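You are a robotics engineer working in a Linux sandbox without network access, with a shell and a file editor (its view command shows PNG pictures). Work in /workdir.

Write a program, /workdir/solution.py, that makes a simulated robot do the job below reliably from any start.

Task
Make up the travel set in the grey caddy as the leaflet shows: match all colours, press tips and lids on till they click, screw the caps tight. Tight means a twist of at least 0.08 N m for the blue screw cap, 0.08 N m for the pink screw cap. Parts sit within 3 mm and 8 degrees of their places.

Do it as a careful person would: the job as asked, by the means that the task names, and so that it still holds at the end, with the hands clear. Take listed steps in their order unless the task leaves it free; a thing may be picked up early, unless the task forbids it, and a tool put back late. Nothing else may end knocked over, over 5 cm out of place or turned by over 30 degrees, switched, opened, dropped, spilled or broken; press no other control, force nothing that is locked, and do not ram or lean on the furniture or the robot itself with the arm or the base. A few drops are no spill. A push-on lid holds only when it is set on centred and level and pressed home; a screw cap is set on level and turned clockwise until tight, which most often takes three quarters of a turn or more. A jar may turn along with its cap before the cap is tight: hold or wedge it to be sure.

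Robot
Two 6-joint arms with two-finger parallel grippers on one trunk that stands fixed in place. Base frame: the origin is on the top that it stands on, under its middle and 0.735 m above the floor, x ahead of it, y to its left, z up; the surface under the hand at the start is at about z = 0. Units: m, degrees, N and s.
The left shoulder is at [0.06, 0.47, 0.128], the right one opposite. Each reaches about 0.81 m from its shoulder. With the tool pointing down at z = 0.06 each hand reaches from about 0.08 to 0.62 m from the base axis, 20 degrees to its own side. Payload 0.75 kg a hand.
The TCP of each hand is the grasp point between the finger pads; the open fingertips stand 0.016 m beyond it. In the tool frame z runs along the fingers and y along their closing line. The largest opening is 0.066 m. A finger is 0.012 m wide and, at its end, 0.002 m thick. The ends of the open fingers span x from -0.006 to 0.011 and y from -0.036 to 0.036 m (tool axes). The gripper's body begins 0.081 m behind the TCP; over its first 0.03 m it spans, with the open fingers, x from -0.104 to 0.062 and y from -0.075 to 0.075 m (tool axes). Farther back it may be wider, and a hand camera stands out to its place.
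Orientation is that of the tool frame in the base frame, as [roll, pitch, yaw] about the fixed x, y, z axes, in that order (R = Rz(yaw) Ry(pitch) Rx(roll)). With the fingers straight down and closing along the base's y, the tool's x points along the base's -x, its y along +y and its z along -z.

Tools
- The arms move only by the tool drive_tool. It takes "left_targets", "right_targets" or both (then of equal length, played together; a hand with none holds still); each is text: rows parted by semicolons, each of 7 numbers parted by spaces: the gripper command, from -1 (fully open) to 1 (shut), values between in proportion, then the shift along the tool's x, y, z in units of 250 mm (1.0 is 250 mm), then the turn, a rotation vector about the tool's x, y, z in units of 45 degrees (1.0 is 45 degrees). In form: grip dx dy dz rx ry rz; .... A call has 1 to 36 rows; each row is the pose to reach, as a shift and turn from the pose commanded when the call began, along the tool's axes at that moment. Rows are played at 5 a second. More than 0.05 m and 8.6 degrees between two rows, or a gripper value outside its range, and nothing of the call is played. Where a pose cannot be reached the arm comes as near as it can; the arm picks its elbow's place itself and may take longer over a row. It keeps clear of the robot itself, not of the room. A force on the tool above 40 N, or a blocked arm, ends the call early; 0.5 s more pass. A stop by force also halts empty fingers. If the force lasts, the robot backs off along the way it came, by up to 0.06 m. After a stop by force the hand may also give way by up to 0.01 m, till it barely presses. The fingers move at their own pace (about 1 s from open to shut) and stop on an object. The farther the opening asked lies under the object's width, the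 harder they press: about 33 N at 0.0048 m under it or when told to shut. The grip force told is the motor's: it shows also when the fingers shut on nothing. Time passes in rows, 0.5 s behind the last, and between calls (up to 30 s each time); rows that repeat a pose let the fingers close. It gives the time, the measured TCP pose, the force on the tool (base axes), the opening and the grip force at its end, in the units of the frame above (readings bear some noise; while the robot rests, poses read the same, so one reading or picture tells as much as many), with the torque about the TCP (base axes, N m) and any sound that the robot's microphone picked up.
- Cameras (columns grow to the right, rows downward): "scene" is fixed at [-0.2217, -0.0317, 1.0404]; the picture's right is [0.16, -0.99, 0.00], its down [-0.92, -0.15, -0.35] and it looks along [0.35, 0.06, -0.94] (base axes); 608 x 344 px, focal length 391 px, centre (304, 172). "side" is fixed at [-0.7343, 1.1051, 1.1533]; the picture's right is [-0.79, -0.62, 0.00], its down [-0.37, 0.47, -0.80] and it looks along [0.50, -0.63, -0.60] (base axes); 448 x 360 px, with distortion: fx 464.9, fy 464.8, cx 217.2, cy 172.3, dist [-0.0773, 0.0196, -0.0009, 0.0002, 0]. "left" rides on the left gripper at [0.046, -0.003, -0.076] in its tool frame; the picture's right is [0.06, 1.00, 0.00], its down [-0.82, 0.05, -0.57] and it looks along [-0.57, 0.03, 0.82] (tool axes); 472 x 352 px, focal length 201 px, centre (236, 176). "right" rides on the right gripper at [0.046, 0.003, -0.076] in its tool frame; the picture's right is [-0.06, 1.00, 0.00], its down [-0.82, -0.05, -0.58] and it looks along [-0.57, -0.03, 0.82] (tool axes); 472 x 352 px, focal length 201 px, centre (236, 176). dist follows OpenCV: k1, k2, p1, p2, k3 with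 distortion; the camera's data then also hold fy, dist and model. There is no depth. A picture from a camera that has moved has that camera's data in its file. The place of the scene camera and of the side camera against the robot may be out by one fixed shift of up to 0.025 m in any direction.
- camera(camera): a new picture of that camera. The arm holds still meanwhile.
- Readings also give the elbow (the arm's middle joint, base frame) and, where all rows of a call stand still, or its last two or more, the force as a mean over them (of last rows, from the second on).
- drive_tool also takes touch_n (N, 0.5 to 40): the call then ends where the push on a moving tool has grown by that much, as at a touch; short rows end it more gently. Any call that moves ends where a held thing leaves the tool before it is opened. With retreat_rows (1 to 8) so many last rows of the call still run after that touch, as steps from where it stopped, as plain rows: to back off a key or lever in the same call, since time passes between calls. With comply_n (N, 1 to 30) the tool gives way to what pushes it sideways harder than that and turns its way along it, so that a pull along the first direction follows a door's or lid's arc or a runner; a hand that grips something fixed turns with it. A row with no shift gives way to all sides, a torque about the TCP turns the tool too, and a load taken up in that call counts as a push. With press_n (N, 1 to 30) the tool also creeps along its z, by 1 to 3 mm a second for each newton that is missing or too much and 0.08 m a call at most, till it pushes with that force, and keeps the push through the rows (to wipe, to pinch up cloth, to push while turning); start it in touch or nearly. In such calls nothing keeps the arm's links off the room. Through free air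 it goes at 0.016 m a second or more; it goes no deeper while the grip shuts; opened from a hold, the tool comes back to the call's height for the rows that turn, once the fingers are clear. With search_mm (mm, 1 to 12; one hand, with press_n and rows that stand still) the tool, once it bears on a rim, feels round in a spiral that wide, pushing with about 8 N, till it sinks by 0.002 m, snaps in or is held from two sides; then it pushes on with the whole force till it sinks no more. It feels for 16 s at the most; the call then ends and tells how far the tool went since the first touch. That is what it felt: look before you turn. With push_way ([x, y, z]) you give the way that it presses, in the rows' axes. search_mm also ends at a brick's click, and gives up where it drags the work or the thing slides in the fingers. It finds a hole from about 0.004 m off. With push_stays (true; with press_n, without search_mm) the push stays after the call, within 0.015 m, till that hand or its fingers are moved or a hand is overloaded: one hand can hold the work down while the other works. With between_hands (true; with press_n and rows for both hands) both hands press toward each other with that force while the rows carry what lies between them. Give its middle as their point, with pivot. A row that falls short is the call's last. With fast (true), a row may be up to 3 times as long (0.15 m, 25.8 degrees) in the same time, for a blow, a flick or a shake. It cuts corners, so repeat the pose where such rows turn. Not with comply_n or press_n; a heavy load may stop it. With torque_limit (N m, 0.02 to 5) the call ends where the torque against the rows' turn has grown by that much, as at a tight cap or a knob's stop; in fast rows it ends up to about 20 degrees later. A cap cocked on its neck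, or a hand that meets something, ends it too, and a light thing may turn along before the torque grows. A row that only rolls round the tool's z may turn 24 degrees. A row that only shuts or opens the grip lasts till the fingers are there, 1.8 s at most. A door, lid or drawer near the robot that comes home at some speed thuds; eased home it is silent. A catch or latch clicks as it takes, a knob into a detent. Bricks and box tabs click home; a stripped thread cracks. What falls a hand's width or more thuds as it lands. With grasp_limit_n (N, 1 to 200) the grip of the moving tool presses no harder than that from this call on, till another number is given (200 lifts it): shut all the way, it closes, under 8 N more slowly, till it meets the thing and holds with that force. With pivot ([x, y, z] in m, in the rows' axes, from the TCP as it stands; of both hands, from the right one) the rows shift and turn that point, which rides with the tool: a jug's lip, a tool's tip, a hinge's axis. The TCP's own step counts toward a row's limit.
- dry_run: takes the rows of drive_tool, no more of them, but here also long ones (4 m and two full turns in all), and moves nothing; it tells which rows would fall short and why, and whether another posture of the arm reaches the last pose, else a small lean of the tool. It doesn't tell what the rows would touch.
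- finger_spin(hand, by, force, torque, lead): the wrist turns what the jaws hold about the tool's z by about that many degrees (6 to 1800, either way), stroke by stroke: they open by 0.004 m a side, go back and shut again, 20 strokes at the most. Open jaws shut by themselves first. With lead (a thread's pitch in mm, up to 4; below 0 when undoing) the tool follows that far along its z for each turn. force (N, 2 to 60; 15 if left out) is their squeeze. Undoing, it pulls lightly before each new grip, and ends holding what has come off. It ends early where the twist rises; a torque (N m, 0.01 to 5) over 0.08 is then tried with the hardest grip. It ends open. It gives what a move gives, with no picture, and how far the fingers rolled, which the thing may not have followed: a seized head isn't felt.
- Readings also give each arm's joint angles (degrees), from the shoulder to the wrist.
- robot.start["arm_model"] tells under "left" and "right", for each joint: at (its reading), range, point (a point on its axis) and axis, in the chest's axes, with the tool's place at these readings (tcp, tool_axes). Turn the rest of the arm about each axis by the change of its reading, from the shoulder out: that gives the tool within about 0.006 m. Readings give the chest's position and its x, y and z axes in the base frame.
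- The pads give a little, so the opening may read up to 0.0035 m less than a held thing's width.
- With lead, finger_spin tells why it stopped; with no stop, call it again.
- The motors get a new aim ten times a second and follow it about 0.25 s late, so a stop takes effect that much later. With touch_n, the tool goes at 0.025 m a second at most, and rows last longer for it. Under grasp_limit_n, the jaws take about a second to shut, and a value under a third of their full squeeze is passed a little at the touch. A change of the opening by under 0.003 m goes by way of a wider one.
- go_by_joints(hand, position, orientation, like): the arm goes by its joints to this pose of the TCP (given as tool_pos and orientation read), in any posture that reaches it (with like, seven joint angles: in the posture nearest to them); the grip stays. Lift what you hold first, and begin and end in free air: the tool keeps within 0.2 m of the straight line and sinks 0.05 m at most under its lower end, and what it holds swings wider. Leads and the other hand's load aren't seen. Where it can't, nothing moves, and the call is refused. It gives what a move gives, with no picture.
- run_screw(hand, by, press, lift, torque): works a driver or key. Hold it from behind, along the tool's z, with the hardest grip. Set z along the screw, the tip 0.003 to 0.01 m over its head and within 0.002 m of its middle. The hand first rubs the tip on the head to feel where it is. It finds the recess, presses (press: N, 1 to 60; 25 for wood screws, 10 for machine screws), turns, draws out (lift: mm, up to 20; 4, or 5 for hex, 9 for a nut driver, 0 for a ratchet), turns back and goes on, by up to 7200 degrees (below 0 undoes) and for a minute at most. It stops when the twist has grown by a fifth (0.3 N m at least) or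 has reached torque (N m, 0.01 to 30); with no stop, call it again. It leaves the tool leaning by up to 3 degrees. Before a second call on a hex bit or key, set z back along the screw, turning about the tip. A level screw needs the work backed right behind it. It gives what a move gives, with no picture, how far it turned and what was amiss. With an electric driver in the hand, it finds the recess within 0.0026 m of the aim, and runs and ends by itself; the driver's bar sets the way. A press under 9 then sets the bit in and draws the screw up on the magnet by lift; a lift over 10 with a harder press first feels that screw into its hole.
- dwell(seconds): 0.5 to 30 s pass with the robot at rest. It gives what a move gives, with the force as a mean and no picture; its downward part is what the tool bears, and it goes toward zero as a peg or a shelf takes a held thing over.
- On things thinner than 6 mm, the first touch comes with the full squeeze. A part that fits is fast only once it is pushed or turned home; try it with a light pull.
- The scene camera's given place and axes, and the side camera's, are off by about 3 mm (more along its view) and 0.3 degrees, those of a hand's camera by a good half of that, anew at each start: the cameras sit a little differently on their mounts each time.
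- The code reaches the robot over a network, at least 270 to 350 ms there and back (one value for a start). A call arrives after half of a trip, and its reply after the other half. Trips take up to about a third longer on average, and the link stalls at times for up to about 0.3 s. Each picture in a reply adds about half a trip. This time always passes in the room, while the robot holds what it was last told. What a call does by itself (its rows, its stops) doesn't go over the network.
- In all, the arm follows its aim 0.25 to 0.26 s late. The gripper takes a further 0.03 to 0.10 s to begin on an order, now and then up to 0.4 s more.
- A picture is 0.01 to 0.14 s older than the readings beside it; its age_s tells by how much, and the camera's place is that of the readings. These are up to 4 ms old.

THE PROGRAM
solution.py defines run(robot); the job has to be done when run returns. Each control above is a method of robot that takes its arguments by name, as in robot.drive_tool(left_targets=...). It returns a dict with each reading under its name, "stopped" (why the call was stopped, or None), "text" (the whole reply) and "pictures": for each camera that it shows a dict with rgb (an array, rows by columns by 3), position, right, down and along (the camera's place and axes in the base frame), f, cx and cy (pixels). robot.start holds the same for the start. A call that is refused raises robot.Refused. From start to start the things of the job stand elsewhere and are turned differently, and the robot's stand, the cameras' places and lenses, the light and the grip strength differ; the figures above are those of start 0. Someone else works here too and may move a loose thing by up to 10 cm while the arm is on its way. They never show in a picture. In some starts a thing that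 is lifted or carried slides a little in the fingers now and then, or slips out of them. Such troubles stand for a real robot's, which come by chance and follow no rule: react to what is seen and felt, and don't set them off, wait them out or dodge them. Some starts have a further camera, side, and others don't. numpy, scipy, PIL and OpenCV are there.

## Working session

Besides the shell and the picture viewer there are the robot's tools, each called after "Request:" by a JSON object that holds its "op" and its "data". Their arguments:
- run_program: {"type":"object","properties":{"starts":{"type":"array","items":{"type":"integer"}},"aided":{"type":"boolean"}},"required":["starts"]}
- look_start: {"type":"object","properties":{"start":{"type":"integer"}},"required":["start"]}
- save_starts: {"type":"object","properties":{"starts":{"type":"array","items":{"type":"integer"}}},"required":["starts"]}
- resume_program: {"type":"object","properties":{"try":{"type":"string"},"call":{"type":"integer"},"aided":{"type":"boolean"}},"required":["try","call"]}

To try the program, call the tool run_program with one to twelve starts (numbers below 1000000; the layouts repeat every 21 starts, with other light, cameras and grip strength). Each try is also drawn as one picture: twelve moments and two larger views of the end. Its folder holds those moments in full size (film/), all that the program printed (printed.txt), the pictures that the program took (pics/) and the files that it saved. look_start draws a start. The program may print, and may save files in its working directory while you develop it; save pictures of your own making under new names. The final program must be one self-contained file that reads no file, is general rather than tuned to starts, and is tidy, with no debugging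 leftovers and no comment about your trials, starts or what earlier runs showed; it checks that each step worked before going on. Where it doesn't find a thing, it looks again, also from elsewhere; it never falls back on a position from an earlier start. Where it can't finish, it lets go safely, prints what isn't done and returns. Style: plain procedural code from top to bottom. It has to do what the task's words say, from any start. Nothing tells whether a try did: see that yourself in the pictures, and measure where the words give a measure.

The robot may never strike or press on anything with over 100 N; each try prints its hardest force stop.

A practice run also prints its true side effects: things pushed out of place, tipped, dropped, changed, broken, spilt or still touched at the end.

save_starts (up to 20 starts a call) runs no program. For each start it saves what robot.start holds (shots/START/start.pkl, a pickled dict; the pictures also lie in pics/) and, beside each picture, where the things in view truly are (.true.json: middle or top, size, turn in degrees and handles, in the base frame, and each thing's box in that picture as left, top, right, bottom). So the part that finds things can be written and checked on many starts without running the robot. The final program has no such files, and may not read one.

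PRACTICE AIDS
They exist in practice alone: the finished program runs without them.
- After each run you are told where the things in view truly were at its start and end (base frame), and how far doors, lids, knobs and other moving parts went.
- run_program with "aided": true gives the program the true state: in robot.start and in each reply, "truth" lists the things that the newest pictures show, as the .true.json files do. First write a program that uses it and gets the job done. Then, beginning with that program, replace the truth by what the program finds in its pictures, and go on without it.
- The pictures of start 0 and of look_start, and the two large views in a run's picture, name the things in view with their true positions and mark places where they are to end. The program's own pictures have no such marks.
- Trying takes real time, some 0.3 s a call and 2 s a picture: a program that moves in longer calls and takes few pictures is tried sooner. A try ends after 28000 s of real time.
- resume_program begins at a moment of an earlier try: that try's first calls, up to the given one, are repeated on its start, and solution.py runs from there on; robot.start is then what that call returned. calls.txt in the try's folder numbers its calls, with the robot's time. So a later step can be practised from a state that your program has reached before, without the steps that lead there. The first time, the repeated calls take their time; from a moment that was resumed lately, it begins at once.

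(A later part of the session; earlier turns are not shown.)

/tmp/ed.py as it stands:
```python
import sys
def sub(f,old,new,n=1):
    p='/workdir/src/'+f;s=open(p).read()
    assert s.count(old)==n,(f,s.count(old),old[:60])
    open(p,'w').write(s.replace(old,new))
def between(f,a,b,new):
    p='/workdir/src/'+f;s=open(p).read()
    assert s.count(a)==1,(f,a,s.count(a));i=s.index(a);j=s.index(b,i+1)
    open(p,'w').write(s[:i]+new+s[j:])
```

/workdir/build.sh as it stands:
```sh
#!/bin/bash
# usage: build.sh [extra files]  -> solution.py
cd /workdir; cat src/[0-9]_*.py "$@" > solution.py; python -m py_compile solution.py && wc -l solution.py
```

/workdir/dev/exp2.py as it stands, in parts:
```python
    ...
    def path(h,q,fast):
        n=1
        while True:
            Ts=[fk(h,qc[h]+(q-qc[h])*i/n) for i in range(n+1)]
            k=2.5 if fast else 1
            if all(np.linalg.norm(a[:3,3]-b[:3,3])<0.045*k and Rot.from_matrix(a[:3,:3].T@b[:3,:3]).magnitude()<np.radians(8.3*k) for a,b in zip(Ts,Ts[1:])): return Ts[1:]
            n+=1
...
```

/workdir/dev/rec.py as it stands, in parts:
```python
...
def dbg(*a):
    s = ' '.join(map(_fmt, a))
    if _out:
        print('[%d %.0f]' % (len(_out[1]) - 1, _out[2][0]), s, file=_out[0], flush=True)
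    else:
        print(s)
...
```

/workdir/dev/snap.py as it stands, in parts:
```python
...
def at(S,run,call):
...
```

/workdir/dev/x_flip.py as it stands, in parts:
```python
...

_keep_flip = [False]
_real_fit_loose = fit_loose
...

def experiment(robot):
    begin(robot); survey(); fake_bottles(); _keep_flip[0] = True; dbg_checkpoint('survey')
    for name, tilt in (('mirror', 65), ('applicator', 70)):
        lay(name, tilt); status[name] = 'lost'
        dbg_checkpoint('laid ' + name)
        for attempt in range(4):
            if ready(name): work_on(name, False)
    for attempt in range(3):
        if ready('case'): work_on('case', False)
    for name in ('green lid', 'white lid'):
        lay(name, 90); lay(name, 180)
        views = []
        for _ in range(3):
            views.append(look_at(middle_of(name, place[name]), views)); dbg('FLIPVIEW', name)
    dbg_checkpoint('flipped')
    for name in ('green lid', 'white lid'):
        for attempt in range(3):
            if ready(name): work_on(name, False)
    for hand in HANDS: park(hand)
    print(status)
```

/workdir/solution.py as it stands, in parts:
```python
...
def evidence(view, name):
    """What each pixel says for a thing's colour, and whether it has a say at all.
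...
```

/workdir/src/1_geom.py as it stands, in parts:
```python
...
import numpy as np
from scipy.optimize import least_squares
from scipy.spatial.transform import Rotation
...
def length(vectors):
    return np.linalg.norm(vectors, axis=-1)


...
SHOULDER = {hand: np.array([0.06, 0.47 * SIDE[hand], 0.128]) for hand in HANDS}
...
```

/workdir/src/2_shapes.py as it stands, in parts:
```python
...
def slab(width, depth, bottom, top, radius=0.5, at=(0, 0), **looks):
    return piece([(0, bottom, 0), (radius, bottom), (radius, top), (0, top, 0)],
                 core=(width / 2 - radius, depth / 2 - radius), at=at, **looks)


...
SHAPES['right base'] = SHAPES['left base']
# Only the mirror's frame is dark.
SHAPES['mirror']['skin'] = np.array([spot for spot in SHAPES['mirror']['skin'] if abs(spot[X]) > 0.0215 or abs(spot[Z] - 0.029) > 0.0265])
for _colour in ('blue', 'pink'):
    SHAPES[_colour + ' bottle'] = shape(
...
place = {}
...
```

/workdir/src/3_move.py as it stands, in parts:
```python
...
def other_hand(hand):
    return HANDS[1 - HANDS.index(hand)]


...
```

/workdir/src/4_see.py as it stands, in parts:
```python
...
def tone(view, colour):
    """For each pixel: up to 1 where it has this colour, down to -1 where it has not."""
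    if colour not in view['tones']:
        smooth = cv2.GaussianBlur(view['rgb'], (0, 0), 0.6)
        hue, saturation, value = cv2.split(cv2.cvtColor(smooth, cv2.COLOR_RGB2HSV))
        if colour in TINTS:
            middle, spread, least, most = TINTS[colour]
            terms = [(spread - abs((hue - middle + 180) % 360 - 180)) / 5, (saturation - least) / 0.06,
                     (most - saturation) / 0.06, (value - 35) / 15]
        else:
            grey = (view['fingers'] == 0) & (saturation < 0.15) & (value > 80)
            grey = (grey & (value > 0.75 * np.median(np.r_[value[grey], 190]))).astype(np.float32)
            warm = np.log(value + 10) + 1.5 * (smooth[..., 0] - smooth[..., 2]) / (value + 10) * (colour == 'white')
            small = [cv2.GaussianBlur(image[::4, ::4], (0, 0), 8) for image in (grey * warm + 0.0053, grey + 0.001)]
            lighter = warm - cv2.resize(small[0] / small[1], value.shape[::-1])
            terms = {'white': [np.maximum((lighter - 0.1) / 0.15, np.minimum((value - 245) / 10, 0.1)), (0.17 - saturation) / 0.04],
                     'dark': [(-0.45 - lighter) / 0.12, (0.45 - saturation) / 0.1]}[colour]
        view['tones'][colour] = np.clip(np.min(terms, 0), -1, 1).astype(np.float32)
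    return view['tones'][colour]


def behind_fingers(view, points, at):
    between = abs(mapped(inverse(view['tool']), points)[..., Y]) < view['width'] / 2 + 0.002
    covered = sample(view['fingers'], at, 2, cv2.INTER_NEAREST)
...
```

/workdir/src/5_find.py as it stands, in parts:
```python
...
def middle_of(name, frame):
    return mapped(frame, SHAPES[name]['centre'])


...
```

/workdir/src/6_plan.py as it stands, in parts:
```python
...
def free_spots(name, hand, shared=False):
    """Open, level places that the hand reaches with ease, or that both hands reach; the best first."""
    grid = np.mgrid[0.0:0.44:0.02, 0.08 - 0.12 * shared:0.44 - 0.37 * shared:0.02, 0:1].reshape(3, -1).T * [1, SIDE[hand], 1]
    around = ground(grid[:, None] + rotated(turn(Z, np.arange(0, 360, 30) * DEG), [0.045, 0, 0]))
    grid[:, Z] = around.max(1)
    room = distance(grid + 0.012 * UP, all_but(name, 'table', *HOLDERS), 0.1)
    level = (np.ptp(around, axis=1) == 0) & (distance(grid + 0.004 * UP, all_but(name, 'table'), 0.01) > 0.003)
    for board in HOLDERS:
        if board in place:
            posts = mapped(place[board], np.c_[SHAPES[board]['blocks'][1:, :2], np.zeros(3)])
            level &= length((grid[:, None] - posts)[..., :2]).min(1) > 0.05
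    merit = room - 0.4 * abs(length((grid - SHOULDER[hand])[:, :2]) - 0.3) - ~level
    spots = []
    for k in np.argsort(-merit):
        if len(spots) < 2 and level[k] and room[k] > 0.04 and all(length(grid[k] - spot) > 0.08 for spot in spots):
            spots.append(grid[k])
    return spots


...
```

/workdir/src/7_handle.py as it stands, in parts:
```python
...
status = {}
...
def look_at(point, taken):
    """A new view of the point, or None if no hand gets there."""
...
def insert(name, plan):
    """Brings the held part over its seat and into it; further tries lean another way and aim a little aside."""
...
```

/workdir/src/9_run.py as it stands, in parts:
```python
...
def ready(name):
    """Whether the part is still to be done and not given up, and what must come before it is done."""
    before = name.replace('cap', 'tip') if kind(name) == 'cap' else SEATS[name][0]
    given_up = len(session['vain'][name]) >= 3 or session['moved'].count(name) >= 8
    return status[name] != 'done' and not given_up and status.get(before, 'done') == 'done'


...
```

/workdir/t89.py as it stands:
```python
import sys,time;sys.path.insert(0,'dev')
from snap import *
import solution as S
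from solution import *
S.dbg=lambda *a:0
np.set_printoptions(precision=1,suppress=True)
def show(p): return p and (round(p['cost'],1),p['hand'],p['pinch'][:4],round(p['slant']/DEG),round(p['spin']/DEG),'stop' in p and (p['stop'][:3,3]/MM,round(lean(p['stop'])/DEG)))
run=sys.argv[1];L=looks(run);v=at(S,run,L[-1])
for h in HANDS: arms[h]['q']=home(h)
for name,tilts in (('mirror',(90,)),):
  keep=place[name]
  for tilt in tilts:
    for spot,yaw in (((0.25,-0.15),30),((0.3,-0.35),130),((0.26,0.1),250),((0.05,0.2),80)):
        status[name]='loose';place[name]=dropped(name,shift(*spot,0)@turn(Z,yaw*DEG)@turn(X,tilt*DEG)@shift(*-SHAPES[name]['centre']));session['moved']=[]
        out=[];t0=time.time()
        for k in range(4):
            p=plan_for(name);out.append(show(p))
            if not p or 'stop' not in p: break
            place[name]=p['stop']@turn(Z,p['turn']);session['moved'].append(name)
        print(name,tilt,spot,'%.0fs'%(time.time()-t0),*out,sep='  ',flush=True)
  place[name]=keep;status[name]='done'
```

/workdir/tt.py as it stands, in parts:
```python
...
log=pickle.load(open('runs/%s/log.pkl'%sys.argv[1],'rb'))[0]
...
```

```bash
cd /workdir && export OMP_NUM_THREADS=1 OPENBLAS_NUM_THREADS=1 && python - <<'E'
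import sys;sys.path.insert(0,'/tmp')
from ed import *
sub('6_plan.py',"np.mgrid[0.0:0.44:0.02, 0.08 - 0.12 * shared:0.44 - 0.37 * shared:0.02, 0:1]","np.mgrid[0.0:0.44:0.02, -0.1 if shared else 0.08:0.44:0.02, 0:1]")
sub('6_plan.py',"    merit = room - 0.4 * abs(length((grid - SHOULDER[hand])[:, :2]) - 0.3) - ~level\n","""    awkward = length(grid - SHOULDER[other_hand(hand)]) if shared else 0.4 * abs(length((grid - SHOULDER[hand])[:, :2]) - 0.3)
    merit = room - awkward - ~level
""")
sub('6_plan.py',"that the hand reaches with ease, or that both hands reach;","that the hand reaches with ease, or that lie toward the other hand;")
s=open('t89.py').read()
s=s.replace("for name,tilts in (('mirror',(90,)),):","for name,tilts in ((sys.argv[2],(90,)),):").replace("for spot,yaw in (((0.25,-0.15),30),((0.3,-0.35),130),((0.26,0.1),250),((0.05,0.2),80)):","for spot,yaw in (((0.3,-0.3),130),((0.05,0.2),80)):").replace("round(p['cost'],1)","round(float(p['cost']),1)").replace("p['pinch'][:4],","")
open('t89.py','w').write(s)
E
./build.sh dev/rec.py dev/aid.py; (for r in 023_start14 023_start5 022_start11; do timeout 180 python t89.py $r applicator; done > /tmp/a.txt 2>&1 &) ; for r in 023_start14 023_start18 022_start11; do timeout 180 python t89.py $r mirror; done; cat /tmp/a.txt
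```

```text
2393 solution.py
mirror  90  (0.3, -0.3)  43s  (34.5, 'right', -84, 90, (array([  -9.9, -207.3,    2. ]), 90))  (38.5, 'right', -96, 90, (array([   0., -151.,    2.]), 90))  (42.5, 'right', -96, 90, (array([   0., -151.,    2.]), 90))  (46.5, 'right', -96, 90, (array([   0., -151.,    2.]), 90))
mirror  90  (0.05, 0.2)  7s  (5.5, 'left', 48, 270, False)
mirror  90  (0.3, -0.3)  6s  (13.0, 'right', -72, 90, (array([ 321.4, -337.8,    2. ]), 90))  (6.5, 'right', 60, 90, False)
mirror  90  (0.05, 0.2)  16s  (34.5, 'left', 84, 270, (array([331.4, 425. ,   2. ]), 90))  (15.9, 'left', -84, 90, (array([ -8.6, -95. ,   2. ]), 90))  (6.5, 'right', 60, 90, False)
mirror  90  (0.3, -0.3)  7s  (10.9, 'right', -96, 90, (array([ 388.6, -415. ,    2. ]), 90))  (6.4, 'right', 60, 90, False)
mirror  90  (0.05, 0.2)  17s  (34.5, 'left', 84, 270, (array([311.4, 365. ,   2. ]), 90))  (16.0, 'left', -84, 90, (array([ -8.6, -95. ,   2. ]), 90))  (6.7, 'right', 60, 90, False)
applicator  90  (0.3, -0.3)  4s  (5.1, 'right', 96, 0, (array([ 314., -375.,    6.]), 90))  (2.6, 'right', 60, 0, False)
applicator  90  (0.05, 0.2)  6s  (4.9, 'left', -84, 180, (array([-19.3, 203. ,   6. ]), 90))  (2.6, 'right', 60, 0, False)
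applicator  90  (0.3, -0.3)  4s  (5.8, 'right', 108, 0, (array([  26., -195.,    6.]), 90))  (2.6, 'right', 60, 0, False)
applicator  90  (0.05, 0.2)  5s  (4.0, 'left', 48, 0, False)
applicator  90  (0.3, -0.3)  4s  (4.9, 'right', 96, 0, (array([ 294., -335.,    6.]), 90))  (2.6, 'right', 60, 0, False)
applicator  90  (0.05, 0.2)  12s  (9.8, 'left', -84, 180, (array([329.7, 331.8,   6. ]), 90))  (7.5, 'left', -36, 180, False)
```

```bash
cd /workdir && export OMP_NUM_THREADS=1 OPENBLAS_NUM_THREADS=1 && grep -n "'dark'" src/*.py | cut -c1-170 && cat > t95.py <<'E'
import sys,time;sys.path.insert(0,'dev')
from snap import *
import solution as S
from solution import *
S.dbg=lambda *a:0
ims=[]
for a in sys.argv[1:]:
    run,c=a.split(':');v=at(S,'024_start'+run,int(c))
    smooth=cv2.GaussianBlur(v['rgb'],(0,0),0.6);g=np.log(smooth.max(2)+10)
    line=cv2.morphologyEx(g,cv2.MORPH_BLACKHAT,np.ones((7,7),np.uint8))
    m=(line>0.12)&(v['fingers']==0)
    im=v['rgb'][...,::-1].astype(np.uint8).copy();im2=im.copy();im2[m]=(0,0,255);ims+=[im2]
cv2.imwrite('v/a.png',np.vstack([np.hstack(ims[i:i+3]) for i in range(0,len(ims),3)]))
E
python t95.py 47:78 47:87 47:93 43:81 43:84 45:77 49:79 49:85 56:82
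```

```text
src/2_shapes.py:7:            'wood': (1, 0, -1), 'white': (0.3, 0.3, 0.4), 'dark': (-0.35, -0.35, -0.35), 'any': (0, 0, 0)}
src/2_shapes.py:107:                     slab(112, 69, -0.1, 0, 5, at=(102, 49.5), colour='dark')),
src/2_shapes.py:109:                   patch(26.7, 26.7, 2, CADDY_TOP, POCKETS['blue bottle'], 'dark'),
src/2_shapes.py:110:                   patch(26.7, 26.7, 2, CADDY_TOP, POCKETS['pink bottle'], 'dark'),
src/2_shapes.py:111:                   patch(71, 33, 2, CADDY_TOP, POCKETS['case'], 'dark'),
src/2_shapes.py:112:                   patch(48.8, 4.7, 1, CADDY_TOP, POCKETS['mirror'], 'dark'),
src/2_shapes.py:113:                   patch(13, 13, 6.5, CADDY_TOP, POCKETS['applicator'], 'dark'),
src/2_shapes.py:120:                  piece(RING, at=WELLS['white lid'], marks={2: 'white', 3: 'dark'})),
src/2_shapes.py:123:    'mirror': shape(slab(48, 4, 0, 58, colour='dark')),
src/2_shapes.py:132:              core=(8, 8), marks={6: 'dark'}))
src/2_shapes.py:135:    SHAPES[_colour + ' cap'] = shape(piece([(8.1, 3), (8.1, 0), (11.4, 0), (11.4, 30.7), (0, 30.7)], _colour, marks={1: 'dark'}))
src/4_see.py:98:                     'dark': [(-0.45 - lighter) / 0.12, (0.45 - saturation) / 0.1]}[colour]
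```

View /workdir/v/a.png

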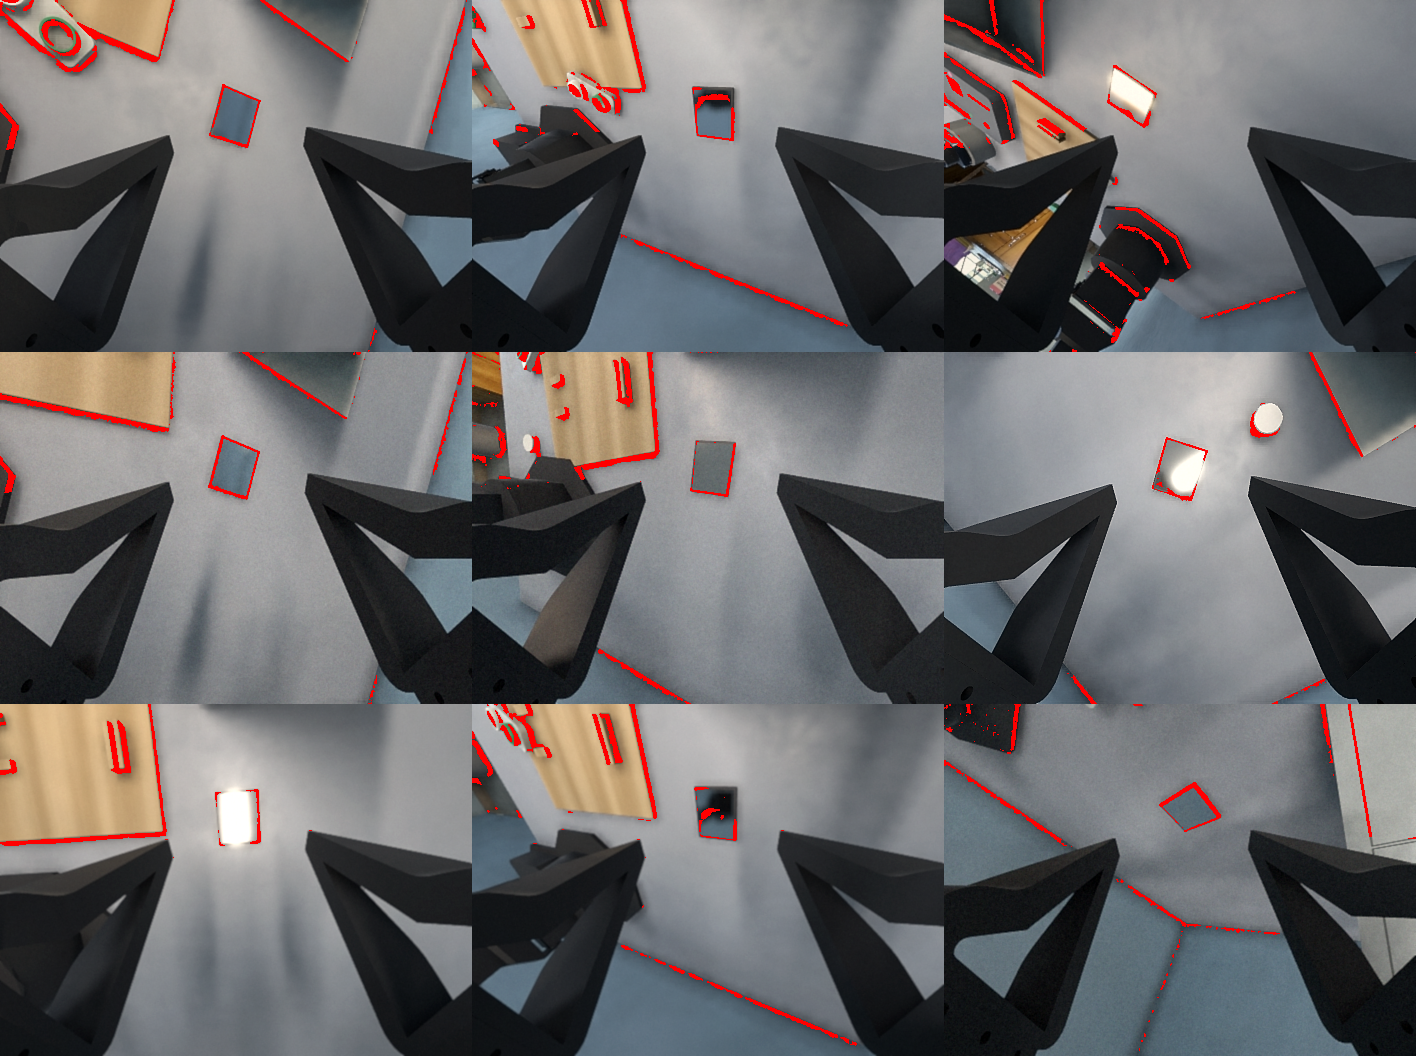

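```bash
cd /workdir && export OMP_NUM_THREADS=1 OPENBLAS_NUM_THREADS=1 && python - <<'E'
import sys;sys.path.insert(0,'/tmp')
from ed import *
sub('2_shapes.py',"'dark': (-0.35, -0.35, -0.35), 'any': (0, 0, 0)}","'dark': (-0.35, -0.35, -0.35), 'glass': (-0.35, -0.35, -0.35),\n            'any': (0, 0, 0)}")
sub('2_shapes.py',"slab(48, 4, 0, 58, colour='dark')","slab(48, 4, 0, 58, colour='glass')")
between('2_shapes.py',"# Only the mirror's frame is dark.","for _colour in","")
sub('1_geom.py',"from scipy.optimize","from scipy.ndimage import binary_fill_holes\nfrom scipy.optimize")
sub('4_see.py',"""            terms = {'white': [np.maximum((lighter - 0.1) / 0.15, np.minimum((value - 245) / 10, 0.1)), (0.17 - saturation) / 0.04],
                     'dark': [(-0.45 - lighter) / 0.12, (0.45 - saturation) / 0.1]}[colour]
""","""            terms = {'white': [np.maximum((lighter - 0.1) / 0.15, np.minimum((value - 245) / 10, 0.1)), (0.17 - saturation) / 0.04],
                     'dark': [(-0.45 - lighter) / 0.12, (0.45 - saturation) / 0.1]}.get(colour)
        if colour == 'glass':
            # The mirror may show any tone, but it has a thin dark frame.
            frame = cv2.morphologyEx(warm, cv2.MORPH_BLACKHAT, np.ones((7, 7))) > 0.1
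            inside = binary_fill_holes((frame | (abs(lighter) > 0.35)) & (view['fingers'] == 0)) & (tone(view, 'wood') < 0)
            terms = [2.0 * cv2.morphologyEx(inside.astype(np.uint8), cv2.MORPH_OPEN, np.ones((7, 7))) - 1]
""")
E
./build.sh dev/rec.py dev/aid.py; (python t94.py mirror 47:78,87,90 47:93,157,172 43:81,84,87 > /tmp/a.txt &); python t94.py mirror 45:77,80,83 49:79,82,85 56:79,82,85 53:80,83,86| paste - - - - - - - | sed 's/  */ /g;s/\t/|/g'; cat /tmp/a.txt | paste - - - - - - - | sed 's/  */ /g;s/\t/|/g'
```

```text
2398 solution.py
45:77,80,83| true tilt 90 yaw 40| believed dir -46| 0s| no e[ -1.6 -18.9 27. ] tilt 0 dir -100 sh 0.41 fi 0.05 n 24 v1| no e[-17.8 -10.9 25.9] tilt 0 dir 122 sh 0.25 fi 0.36 n 27 v2| no e[-131.1 278.7 29. ] tilt 0 dir -113 sh 0.51 fi 0.85 n 11 v1
49:79,82,85| true tilt 90 yaw 1| believed dir -90| 0s| None| None| no e[16.9 9. 26.7] tilt 0 dir 58 sh 0.11 fi 0.08 n 25 v3
56:79,82,85| true tilt 90 yaw 1| believed dir -93| 0s| no e[-8.4 -0.6 15.6] tilt 90 dir -90 sh 0.45 fi 0.12 n 40 v1| no e[ 5.6 129.5 27. ] tilt 0 dir 85 sh 0.34 fi 0.92 n 35 v2| no e[-2.1 -0.6 0.8] tilt 90 dir -90 sh 0.96 fi 0.14 n 258 v3
53:80,83,86| true tilt 90 yaw 0| believed dir -88| 0s| None| None| no e[-169. 158.2 30.6] tilt 78 dir -68 sh 0.29 fi 0.61 n 10 v1
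47:78,87,90| true tilt 90 yaw 0| believed dir -90| 1s| OK e[-2.4 -1.5 -0.5] tilt 90 dir -90 sh 0.99 fi 0.94 n 46 v1| OK e[-1.7 -0.7 -2.2] tilt 90 dir -90 sh 1.00 fi 0.97 n 91 v2| OK e[-1.6 -0.7 -2. ] tilt 90 dir 90 sh 0.92 fi 0.95 n 121 v3
47:93,157,172| true tilt 90 yaw 0| believed dir -90| 1s| no e[-2.2 0.2 -1.9] tilt 90 dir -90 sh 0.93 fi -0.03 n 82 v1| OK e[-1.6 -0.2 -1.2] tilt 90 dir 90 sh 0.97 fi 0.51 n 167 v2| OK e[-1.6 -0.3 -1.3] tilt 90 dir 90 sh 0.96 fi 0.66 n 238 v3
43:81,84,87| true tilt 90 yaw 0| believed dir -86| 0s| OK e[-0.2 -0.8 -0.6] tilt 90 dir 90 sh 1.00 fi 0.96 n 93 v1| no e[-0.7 -1.2 0.7] tilt 90 dir -90 sh 1.00 fi 0.08 n 187 v2| OK e[-0.7 -1.2 0.7] tilt 90 dir 90 sh 1.00 fi 0.35 n 275 v3
```

```bash
cd /workdir && export OMP_NUM_THREADS=1 OPENBLAS_NUM_THREADS=1 && cat > t95.py <<'E'
import sys,time;sys.path.insert(0,'dev')
from snap import *
import solution as S
from solution import *
S.dbg=lambda *a:0
ims=[]
for a in sys.argv[1:]:
    run,c=a.split(':');v=at(S,'024_start'+run,int(c))
    m=evidence(v,'mirror')[...,0]>0.15
    im=v['rgb'][...,::-1].astype(np.uint8).copy();im[m]=im[m]//2+np.array((0,0,120),np.uint8);ims+=[im[:200]]
cv2.imwrite('v/a.png',np.vstack([np.hstack(ims[i:i+3]) for i in range(0,len(ims),3)]))
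E
python t95.py 45:77 45:80 45:83 49:79 49:82 49:85 56:79 56:82 56:85 53:80 53:83 43:84
```

```text
(no output)
```

View /workdir/v/a.png

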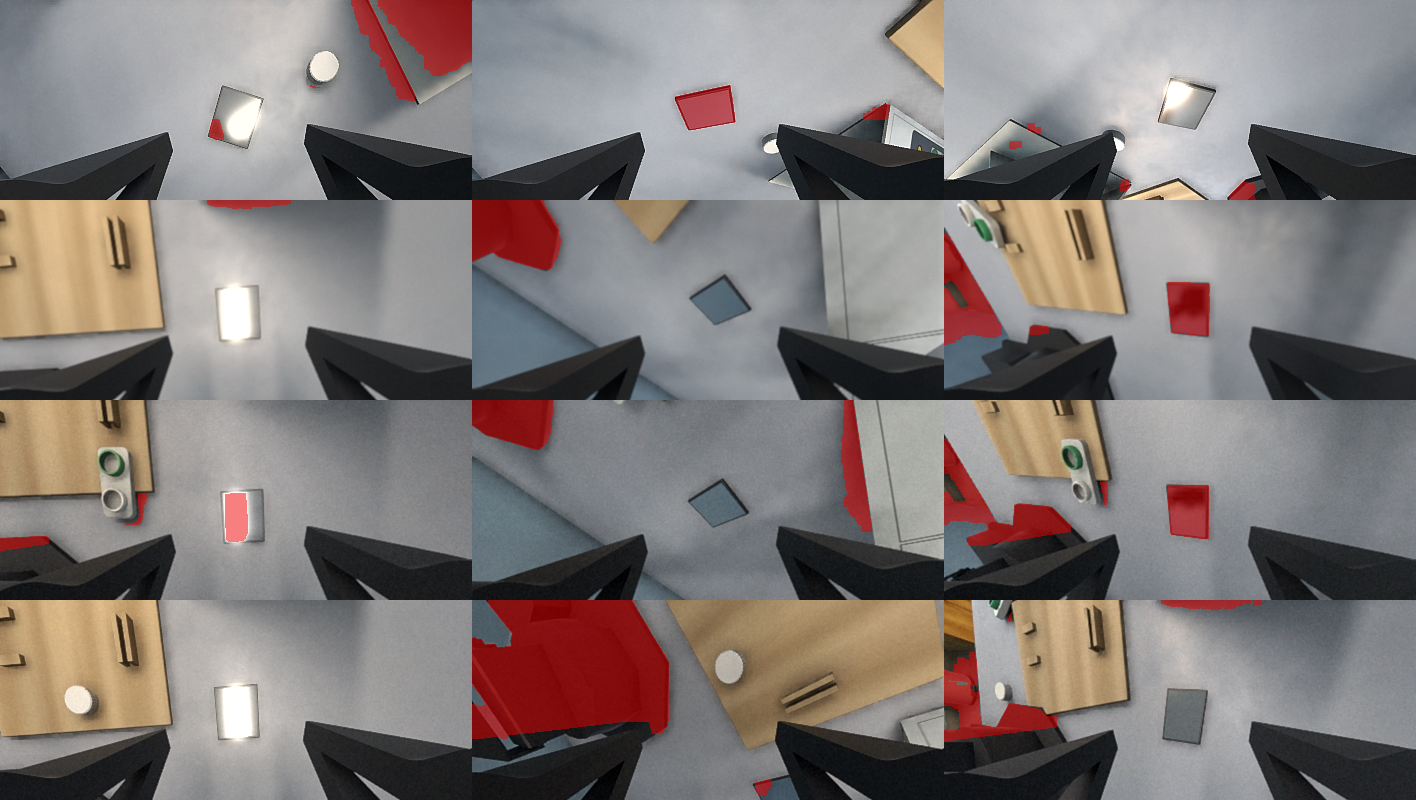

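```bash
cd /workdir && export OMP_NUM_THREADS=1 OPENBLAS_NUM_THREADS=1 && python - <<'E'
import sys;sys.path.insert(0,'/tmp')
from ed import *
between('4_see.py',"            # The mirror may show any tone","        view['tones'][colour] =","""            # The mirror may show any tone, but has a sharp outline all round.
            sharp = (cv2.morphologyEx(warm, cv2.MORPH_GRADIENT, np.ones((3, 3))) > 0.11) & (view['fingers'] == 0)
            inside = binary_fill_holes(cv2.dilate(sharp.astype(np.uint8), np.ones((3, 3)))) & (tone(view, 'wood') < 0)
            terms = [1.3 * cv2.dilate(cv2.erode(inside.astype(np.uint8), np.ones((15, 15))), np.ones((11, 11))) - 0.3]
""")
E
./build.sh dev/rec.py dev/aid.py; (python t94.py mirror 47:78,87,90 47:93,157,172 43:81,84,87 > /tmp/a.txt &); python t94.py mirror 45:77,80,83 49:79,82,85 56:79,82,85 53:80,83,86| paste - - - - - - - | sed 's/  */ /g;s/\t/|/g'; cat /tmp/a.txt | paste - - - - - - - | sed 's/  */ /g;s/\t/|/g';python t95.py 45:77 45:80 45:83 49:79 49:82 49:85 56:79 56:82 56:85 53:80 53:83 43:84
```

```text
2398 solution.py
45:77,80,83| true tilt 90 yaw 40| believed dir -46| 0s| no e[-7.8 -4.5 0.9] tilt 90 dir 157 sh 0.15 fi 0.30 n 15 v1| OK e[1. 0.9 2. ] tilt 90 dir 130 sh 0.95 fi 0.63 n 178 v2| OK e[1. 1. 1.9] tilt 90 dir 130 sh 0.95 fi 0.33 n 262 v3
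49:79,82,85| true tilt 90 yaw 1| believed dir -90| 0s| None| OK e[-0.6 -1.1 -0.8] tilt 90 dir 91 sh 0.79 fi 0.24 n 143 v2| OK e[-0.4 -1.2 -1.7] tilt 90 dir 90 sh 0.82 fi 0.51 n 194 v3
56:79,82,85| true tilt 90 yaw 1| believed dir -93| 0s| OK e[-2.1 -0.8 2.2] tilt 90 dir 90 sh 0.93 fi 0.97 n 90 v1| OK e[-2.1 -0.8 1.2] tilt 90 dir 90 sh 0.95 fi 0.96 n 169 v2| OK e[-2.1 -0.6 0.8] tilt 90 dir 90 sh 0.96 fi 0.97 n 260 v3
53:80,83,86| true tilt 90 yaw 0| believed dir -88| 0s| None| None| no e[-19.6 -12.9 26.8] tilt 0 dir -23 sh 0.15 fi 0.43 n 28 v3
47:78,87,90| true tilt 90 yaw 0| believed dir -90| 1s| OK e[-2.6 -1.6 -0.1] tilt 90 dir 90 sh 0.99 fi 0.98 n 46 v1| OK e[-1.7 -0.7 -2.2] tilt 90 dir -90 sh 1.00 fi 0.99 n 91 v2| OK e[-1.6 -0.7 -2. ] tilt 90 dir 90 sh 0.92 fi 0.97 n 121 v3
47:93,157,172| true tilt 90 yaw 0| believed dir -90| 1s| no e[-1.3 -0.5 -0.9] tilt 90 dir -90 sh 0.94 fi 0.17 n 40 v1| OK e[-1.6 -0.2 -1.2] tilt 90 dir 90 sh 0.97 fi 0.58 n 167 v2| OK e[-1.6 -0.3 -1.2] tilt 90 dir 90 sh 0.97 fi 0.71 n 240 v3
43:81,84,87| true tilt 90 yaw 0| believed dir -86| 0s| OK e[-0.2 -0.8 -0.6] tilt 90 dir 90 sh 1.00 fi 0.98 n 93 v1| OK e[-0.7 -1.2 0.7] tilt 90 dir -90 sh 1.00 fi 0.99 n 187 v2| OK e[-0.7 -1.2 0.7] tilt 90 dir 90 sh 1.00 fi 0.98 n 275 v3
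```

View /workdir/v/a.png

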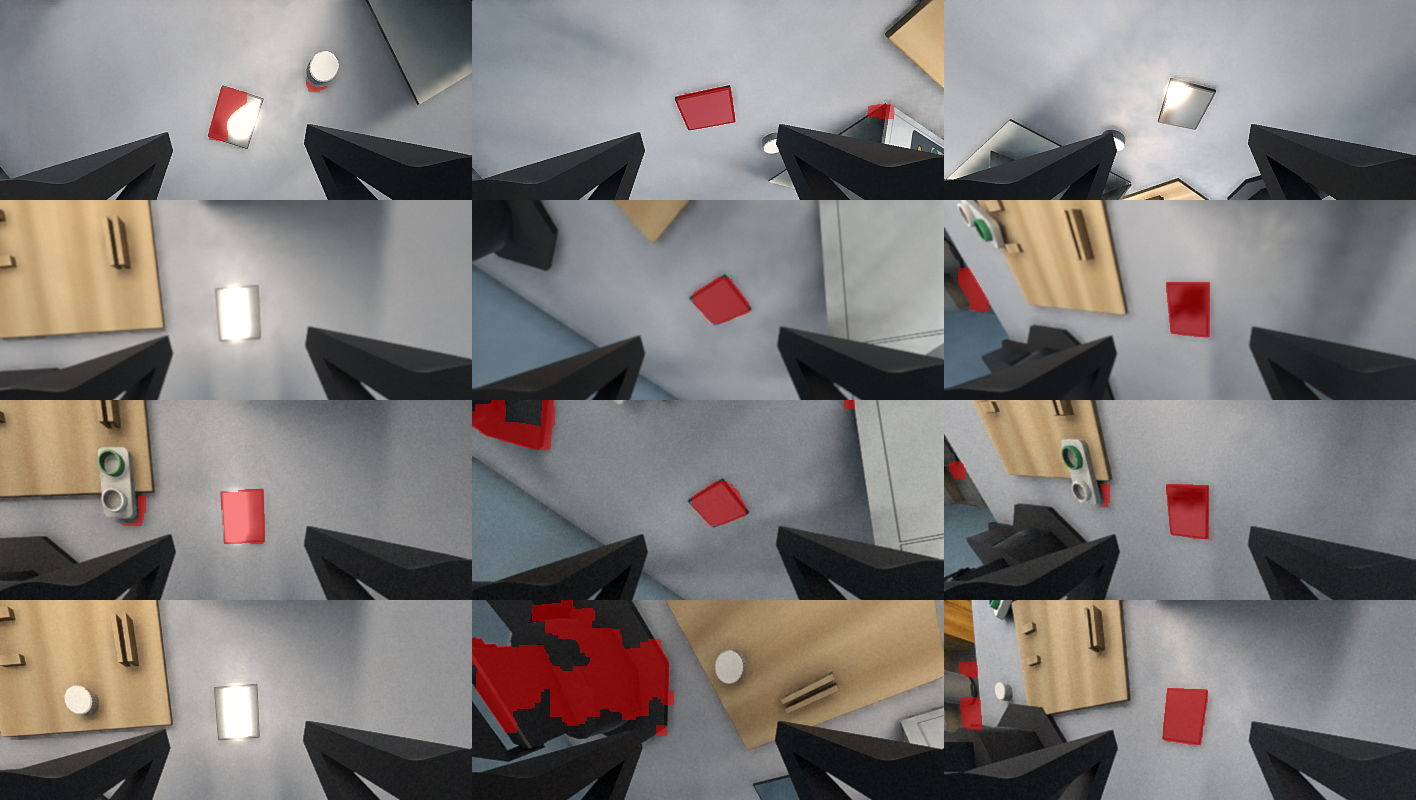

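```bash
cd /workdir && python - <<'E'
s=open('dev/x_flip.py').read()
i=s.index("_keep_flip = [False]");j=s.index("def experiment")
s=s[:i]+s[j:]
s=s.replace("; _keep_flip[0] = True","")
s=s.replace("""        views = []
        for _ in range(3):
            views.append(look_at(middle_of(name, place[name]), views)); dbg('FLIPVIEW', name)
""","        status[name] = 'lost'\n")
s=s.replace("for attempt in range(3):\n            if ready(name)","for attempt in range(4):\n            if ready(name)")
open('dev/x_flip.py','w').write(s)
E
tail -22 dev/x_flip.py; ./build.sh dev/rec.py dev/aid.py dev/x_flip.py
```

```text
            SHAPES['real ' + name] = SHAPES[name]; place['real ' + name] = place[name]
        place[name] = seat_of(name); status[name] = 'done'


def experiment(robot):
    begin(robot); survey(); fake_bottles(); dbg_checkpoint('survey')
    for name, tilt in (('mirror', 65), ('applicator', 70)):
        lay(name, tilt); status[name] = 'lost'
        dbg_checkpoint('laid ' + name)
        for attempt in range(4):
            if ready(name): work_on(name, False)
    for attempt in range(3):
        if ready('case'): work_on('case', False)
    for name in ('green lid', 'white lid'):
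        lay(name, 90); lay(name, 180)
        status[name] = 'lost'
    dbg_checkpoint('flipped')
    for name in ('green lid', 'white lid'):
        for attempt in range(4):
            if ready(name): work_on(name, False)
    for hand in HANDS: park(hand)
    print(status)
2449 solution.py
```

Request:
{"op": "run_program", "data": {"starts": [43,45,48,51,53,56], "aided": true}}

```text
start 43: the program ran to its end; ended at 1059 s after 618 calls; force stops 0; side effects: none; picture: runs/025_start43/film.png
truly, at the start (base frame, m): travel caddy middle [0.14, -0.04, 0.014], turned -90.0 degrees; blue dropper bottle middle [0.23, 0.122, 0.041], turned 161.0 degrees; pink dropper bottle middle [-0.036, 0.183, 0.033], turned -28.0 degrees; flat lens case middle [0.023, -0.208, 0.012], turned -138.0 degrees; pocket mirror middle [0.214, -0.271, 0.037], turned -79.0 degrees; lens applicator middle [0.205, 0.175, 0.038], turned -90.0 degrees; blue dropper tip middle [0.168, 0.222, 0.02], turned -150.0 degrees; blue screw cap middle [0.173, 0.102, 0.024], turned 53.0 degrees; pink dropper tip middle [0.05, 0.331, 0.012], turned 135.0 degrees; pink screw cap middle [0.211, 0.254, 0.024], turned -35.0 degrees; white press lid middle [-0.004, -0.35, 0.006], turned 178.0 degrees; green press lid middle [0.237, 0.002, 0.006], turned 152.0 degrees; travel set leaflet middle [0.382, -0.03, 0.133], turned -91.0 degrees; first travel set parts board middle [0.14, 0.175, 0.01], turned -90.0 degrees; second travel set parts board middle [0.149, -0.284, 0.011], turned -79.0 degrees
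truly, at the end (base frame, m): travel caddy middle [0.142, -0.042, 0.014], turned -92.0 degrees; blue dropper bottle middle [0.23, 0.123, 0.041], turned 161.0 degrees; pink dropper bottle middle [-0.036, 0.183, 0.033], turned -28.0 degrees; flat lens case middle [0.117, -0.012, 0.031], turned -92.0 degrees; pocket mirror middle [0.166, -0.094, 0.039], turned 88.0 degrees; lens applicator middle [0.116, -0.093, 0.038], turned 174.0 degrees; blue dropper tip middle [0.167, 0.223, 0.02], turned -149.0 degrees; blue screw cap middle [0.173, 0.103, 0.024], turned 53.0 degrees; pink dropper tip middle [0.05, 0.331, 0.012], turned 135.0 degrees; pink screw cap middle [0.21, 0.255, 0.024], turned -35.0 degrees; white press lid middle [0.118, 0.006, 0.037], turned 5.0 degrees; green press lid middle [0.117, -0.03, 0.037], turned -151.0 degrees; second travel set parts board middle [0.149, -0.284, 0.011], turned -79.0 degrees; first travel set parts board middle [0.14, 0.176, 0.01], turned -90.0 degrees; travel set leaflet middle [0.382, -0.029, 0.133], turned -91.0 degrees
case: the case is not where it was
green lid: the green lid lies otherwise than it seemed
white lid: no hand can take the white lid
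white lid: the white lid is not to be seen
{'blue bottle': 'done', 'pink bottle': 'done', 'blue tip': 'done', 'pink tip': 'done', 'blue cap': 'done', 'pink cap': 'done', 'case': 'done', 'green lid': 'done', 'white lid': 'done', 'mirror': 'done', 'applicator': 'done'}

start 45: the program ran to its end; ended at 1125 s after 709 calls; force stops 0; side effects: none; picture: runs/025_start45/film.png
truly, at the start (base frame, m): travel caddy middle [0.188, -0.048, 0.014], turned 102.0 degrees; blue dropper bottle middle [0.309, 0.238, 0.033], turned -150.0 degrees; pink dropper bottle middle [0.205, 0.135, 0.041], turned -153.0 degrees; flat lens case middle [0.015, -0.224, 0.013], turned 31.0 degrees; pocket mirror middle [0.206, -0.245, 0.037], turned -90.0 degrees; lens applicator middle [0.205, 0.175, 0.038], turned -90.0 degrees; blue dropper tip middle [0.168, 0.286, 0.012], turned 87.0 degrees; blue screw cap middle [0.086, 0.336, 0.016], turned 75.0 degrees; pink dropper tip middle [0.218, 0.296, 0.012], turned -39.0 degrees; pink screw cap middle [0.061, 0.242, 0.024], turned 101.0 degrees; white press lid middle [0.378, -0.32, 0.006], turned 58.0 degrees; green press lid middle [0.112, -0.189, 0.014], turned 116.0 degrees; travel set leaflet middle [0.37, -0.04, 0.133], turned -90.0 degrees; first travel set parts board middle [0.14, 0.175, 0.01], turned -90.0 degrees; second travel set parts board middle [0.14, -0.245, 0.011], turned -90.0 degrees
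truly, at the end (base frame, m): travel caddy middle [0.188, -0.046, 0.014], turned 103.0 degrees; blue dropper bottle middle [0.309, 0.238, 0.033], turned -150.0 degrees; pink dropper bottle middle [0.204, 0.136, 0.041], turned -153.0 degrees; flat lens case middle [0.22, -0.069, 0.031], turned 103.0 degrees; pocket mirror middle [0.29, -0.401, 0.002], turned 120.0 degrees; lens applicator middle [0.199, 0.01, 0.038], turned -64.0 degrees; blue dropper tip middle [0.168, 0.286, 0.012], turned 87.0 degrees; blue screw cap middle [0.086, 0.336, 0.016], turned 75.0 degrees; pink dropper tip middle [0.218, 0.296, 0.012], turned -39.0 degrees; pink screw cap middle [0.059, 0.242, 0.024], turned 101.0 degrees; white press lid middle [0.224, -0.086, 0.037], turned -126.0 degrees; green press lid middle [0.216, -0.051, 0.037], turned 22.0 degrees; second travel set parts board middle [0.14, -0.245, 0.011], turned -90.0 degrees; first travel set parts board middle [0.139, 0.176, 0.01], turned -90.0 degrees; travel set leaflet middle [0.37, -0.04, 0.133], turned -90.0 degrees
mirror: the right arm was stopped: stopped in row 4 (right hand): the held thing left the tool; the commanded pose is now the measured one
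mirror: the fingers have missed the mirror
{'blue bottle': 'done', 'pink bottle': 'done', 'blue tip': 'done', 'pink tip': 'done', 'blue cap': 'done', 'pink cap': 'done', 'case': 'done', 'green lid': 'done', 'white lid': 'done', 'mirror': 'loose', 'applicator': 'done'}

start 48: the program ran to its end; ended at 778 s after 514 calls; force stops 0; side effects: none; picture: runs/025_start48/film.png
truly, at the start (base frame, m): travel caddy middle [0.14, 0.06, 0.014], turned -90.0 degrees; blue dropper bottle middle [0.048, 0.239, 0.021], turned 0.0 degrees; pink dropper bottle middle [-0.028, 0.335, 0.013], turned 180.0 degrees; flat lens case middle [0.128, -0.303, 0.013], turned 43.0 degrees; pocket mirror middle [0.206, -0.197, 0.037], turned -97.0 degrees; lens applicator middle [0.187, 0.287, 0.038], turned -99.0 degrees; blue dropper tip middle [0.17, 0.169, 0.012], turned -5.0 degrees; blue screw cap middle [0.221, 0.36, 0.024], turned 179.0 degrees; pink dropper tip middle [0.287, 0.303, 0.012], turned -147.0 degrees; pink screw cap middle [0.1, 0.339, 0.024], turned -133.0 degrees; white press lid middle [0.141, -0.105, 0.014], turned 31.0 degrees; green press lid middle [0.147, -0.162, 0.014], turned 144.0 degrees; travel set leaflet middle [0.377, 0.057, 0.133], turned -91.0 degrees; first travel set parts board middle [0.123, 0.298, 0.01], turned -99.0 degrees; second travel set parts board middle [0.14, -0.189, 0.011], turned -97.0 degrees
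truly, at the end (base frame, m): travel caddy middle [0.142, 0.058, 0.014], turned -90.0 degrees; blue dropper bottle middle [0.047, 0.239, 0.021], turned 0.0 degrees; pink dropper bottle middle [-0.028, 0.335, 0.013], turned 180.0 degrees; flat lens case middle [0.116, 0.087, 0.031], turned -90.0 degrees; pocket mirror middle [0.167, 0.007, 0.039], turned -90.0 degrees; lens applicator middle [0.118, 0.007, 0.038], turned -149.0 degrees; blue dropper tip middle [0.17, 0.169, 0.012], turned -5.0 degrees; blue screw cap middle [0.22, 0.36, 0.024], turned 179.0 degrees; pink dropper tip middle [0.287, 0.303, 0.012], turned -147.0 degrees; pink screw cap middle [0.099, 0.339, 0.024], turned -133.0 degrees; white press lid middle [0.116, 0.105, 0.037], turned 101.0 degrees; green press lid middle [0.116, 0.069, 0.037], turned -67.0 degrees; first travel set parts board middle [0.122, 0.298, 0.01], turned -100.0 degrees; second travel set parts board middle [0.14, -0.189, 0.011], turned -97.0 degrees; travel set leaflet middle [0.377, 0.057, 0.133], turned -91.0 degrees
{'blue bottle': 'done', 'pink bottle': 'done', 'blue tip': 'done', 'pink tip': 'done', 'blue cap': 'done', 'pink cap': 'done', 'case': 'done', 'green lid': 'done', 'white lid': 'done', 'mirror': 'done', 'applicator': 'done'}

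start 51: the program ran to its end; ended at 591 s after 375 calls; force stops 0; side effects: none; picture: runs/025_start51/film.png
truly, at the start (base frame, m): travel caddy middle [0.148, 0.012, 0.014], turned -108.0 degrees; blue dropper bottle middle [-0.036, -0.107, 0.033], turned -125.0 degrees; pink dropper bottle middle [0.045, 0.296, 0.041], turned 64.0 degrees; flat lens case middle [0.022, -0.211, 0.014], turned 133.0 degrees; pocket mirror middle [0.206, -0.195, 0.037], turned -90.0 degrees; lens applicator middle [0.205, 0.225, 0.038], turned -90.0 degrees; blue dropper tip middle [0.015, 0.211, 0.006], turned -104.0 degrees; blue screw cap middle [0.105, 0.359, 0.016], turned 102.0 degrees; pink dropper tip middle [-0.022, 0.241, 0.012], turned 33.0 degrees; pink screw cap middle [0.159, 0.371, 0.016], turned -24.0 degrees; white press lid middle [0.095, -0.124, 0.014], turned 36.0 degrees; green press lid middle [0.186, -0.27, 0.014], turned -118.0 degrees; first travel set parts board middle [0.14, 0.225, 0.01], turned -90.0 degrees; second travel set parts board middle [0.14, -0.195, 0.011], turned -90.0 degrees
truly, at the end (base frame, m): travel caddy middle [0.147, 0.012, 0.014], turned -109.0 degrees; blue dropper bottle middle [-0.036, -0.107, 0.033], turned -125.0 degrees; pink dropper bottle middle [0.044, 0.296, 0.041], turned 65.0 degrees; flat lens case middle [0.132, 0.047, 0.031], turned -109.0 degrees; pocket mirror middle [0.154, -0.046, 0.039], turned -109.0 degrees; lens applicator middle [0.107, -0.029, 0.038], turned -73.0 degrees; blue dropper tip middle [0.015, 0.211, 0.006], turned -104.0 degrees; blue screw cap middle [0.105, 0.359, 0.016], turned 102.0 degrees; pink dropper tip middle [-0.022, 0.241, 0.012], turned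 33.0 degrees; pink screw cap middle [0.159, 0.371, 0.016], turned -24.0 degrees; white press lid middle [0.138, 0.064, 0.037], turned 95.0 degrees; green press lid middle [0.126, 0.03, 0.037], turned -51.0 degrees; first travel set parts board middle [0.139, 0.225, 0.01], turned -90.0 degrees; second travel set parts board middle [0.139, -0.195, 0.011], turned -90.0 degrees; travel set leaflet middle [0.389, 0.007, 0.133], turned -83.0 degrees
{'blue bottle': 'done', 'pink bottle': 'done', 'blue tip': 'done', 'pink tip': 'done', 'blue cap': 'done', 'pink cap': 'done', 'case': 'done', 'green lid': 'done', 'white lid': 'done', 'mirror': 'done', 'applicator': 'done'}

start 53: the program ran to its end; ended at 866 s after 540 calls; force stops 0; side effects: none; picture: runs/025_start53/film.png
truly, at the start (base frame, m): travel caddy middle [0.127, -0.051, 0.014], turned -95.0 degrees; blue dropper bottle middle [0.223, 0.102, 0.041], turned -163.0 degrees; pink dropper bottle middle [-0.038, 0.123, 0.033], turned -176.0 degrees; flat lens case middle [0.019, -0.192, 0.014], turned 152.0 degrees; pocket mirror middle [0.206, -0.245, 0.037], turned -90.0 degrees; lens applicator middle [0.205, 0.175, 0.038], turned -90.0 degrees; blue dropper tip middle [0.216, 0.141, 0.02], turned 103.0 degrees; blue screw cap middle [0.156, 0.224, 0.024], turned -152.0 degrees; pink dropper tip middle [0.082, 0.293, 0.012], turned 120.0 degrees; pink screw cap middle [0.247, 0.329, 0.016], turned 116.0 degrees; white press lid middle [0.148, -0.299, 0.014], turned 68.0 degrees; green press lid middle [-0.054, -0.232, 0.006], turned -80.0 degrees; travel set leaflet middle [0.364, 0.018, 0.133], turned -91.0 degrees; first travel set parts board middle [0.14, 0.175, 0.01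], turned -90.0 degrees; second travel set parts board middle [0.14, -0.245, 0.011], turned -90.0 degrees
truly, at the end (base frame, m): travel caddy middle [0.129, -0.056, 0.014], turned -97.0 degrees; blue dropper bottle middle [0.223, 0.103, 0.041], turned -162.0 degrees; pink dropper bottle middle [-0.038, 0.123, 0.033], turned -176.0 degrees; flat lens case middle [0.106, -0.024, 0.031], turned -97.0 degrees; pocket mirror middle [0.149, -0.111, 0.039], turned 83.0 degrees; lens applicator middle [0.099, -0.105, 0.038], turned -155.0 degrees; blue dropper tip middle [0.215, 0.142, 0.02], turned 103.0 degrees; blue screw cap middle [0.155, 0.225, 0.024], turned -151.0 degrees; pink dropper tip middle [0.082, 0.293, 0.012], turned 120.0 degrees; pink screw cap middle [0.247, 0.329, 0.016], turned 116.0 degrees; white press lid middle [0.109, -0.006, 0.037], turned 75.0 degrees; green press lid middle [0.104, -0.042, 0.037], turned 44.0 degrees; second travel set parts board middle [0.139, -0.245, 0.011], turned -90.0 degrees; first travel set parts board middle [0.139, 0.176, 0.01], turned -90.0 degrees; travel set leaflet middle [0.364, 0.018, 0.133], turned -91.0 degrees
green lid: the green lid does not go in
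{'blue bottle': 'done', 'pink bottle': 'done', 'blue tip': 'done', 'pink tip': 'done', 'blue cap': 'done', 'pink cap': 'done', 'case': 'done', 'green lid': 'done', 'white lid': 'done', 'mirror': 'done', 'applicator': 'done'}

start 56: the program ran to its end; ended at 947 s after 624 calls; force stops 0; side effects: none; picture: runs/025_start56/film.png
truly, at the start (base frame, m): travel caddy middle [0.167, -0.079, 0.014], turned 1.0 degrees; blue dropper bottle middle [0.205, 0.214, 0.041], turned -120.0 degrees; pink dropper bottle middle [0.076, 0.257, 0.041], turned 119.0 degrees; flat lens case middle [0.205, -0.318, 0.017], turned 87.0 degrees; pocket mirror middle [0.207, -0.24, 0.037], turned -91.0 degrees; lens applicator middle [0.205, 0.175, 0.038], turned -90.0 degrees; blue dropper tip middle [0.266, 0.251, 0.006], turned -35.0 degrees; blue screw cap middle [-0.055, 0.075, 0.016], turned -117.0 degrees; pink dropper tip middle [0.14, 0.301, 0.012], turned -13.0 degrees; pink screw cap middle [0.243, 0.041, 0.016], turned -165.0 degrees; white press lid middle [0.155, 0.045, 0.006], turned 161.0 degrees; green press lid middle [0.0, -0.116, 0.006], turned 158.0 degrees; travel set leaflet middle [0.386, -0.005, 0.133], turned -86.0 degrees; second travel set parts board middle [0.141, -0.239, 0.011], turned -91.0 degrees; first travel set parts board middle [0.14, 0.175, 0.01], turned -90.0 degrees
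truly, at the end (base frame, m): travel caddy middle [0.167, -0.08, 0.014], turned 1.0 degrees; blue dropper bottle middle [0.205, 0.213, 0.041], turned -120.0 degrees; pink dropper bottle middle [0.076, 0.257, 0.041], turned 119.0 degrees; flat lens case middle [0.139, -0.107, 0.031], turned 2.0 degrees; pocket mirror middle [0.218, -0.053, 0.039], turned 2.0 degrees; lens applicator middle [0.22, -0.102, 0.038], turned -163.0 degrees; blue dropper tip middle [0.266, 0.251, 0.006], turned -35.0 degrees; blue screw cap middle [-0.055, 0.075, 0.016], turned -117.0 degrees; pink dropper tip middle [0.14, 0.301, 0.012], turned -13.0 degrees; pink screw cap middle [0.243, 0.041, 0.016], turned -165.0 degrees; white press lid middle [0.121, -0.107, 0.037], turned -177.0 degrees; green press lid middle [0.157, -0.106, 0.037], turned -22.0 degrees; second travel set parts board middle [0.141, -0.239, 0.011], turned -91.0 degrees; first travel set parts board middle [0.14, 0.174, 0.01], turned -90.0 degrees; travel set leaflet middle [0.386, -0.005, 0.133], turned -86.0 degrees
{'blue bottle': 'done', 'pink bottle': 'done', 'blue tip': 'done', 'pink tip': 'done', 'blue cap': 'done', 'pink cap': 'done', 'case': 'done', 'green lid': 'done', 'white lid': 'done', 'mirror': 'done', 'applicator': 'done'}
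```

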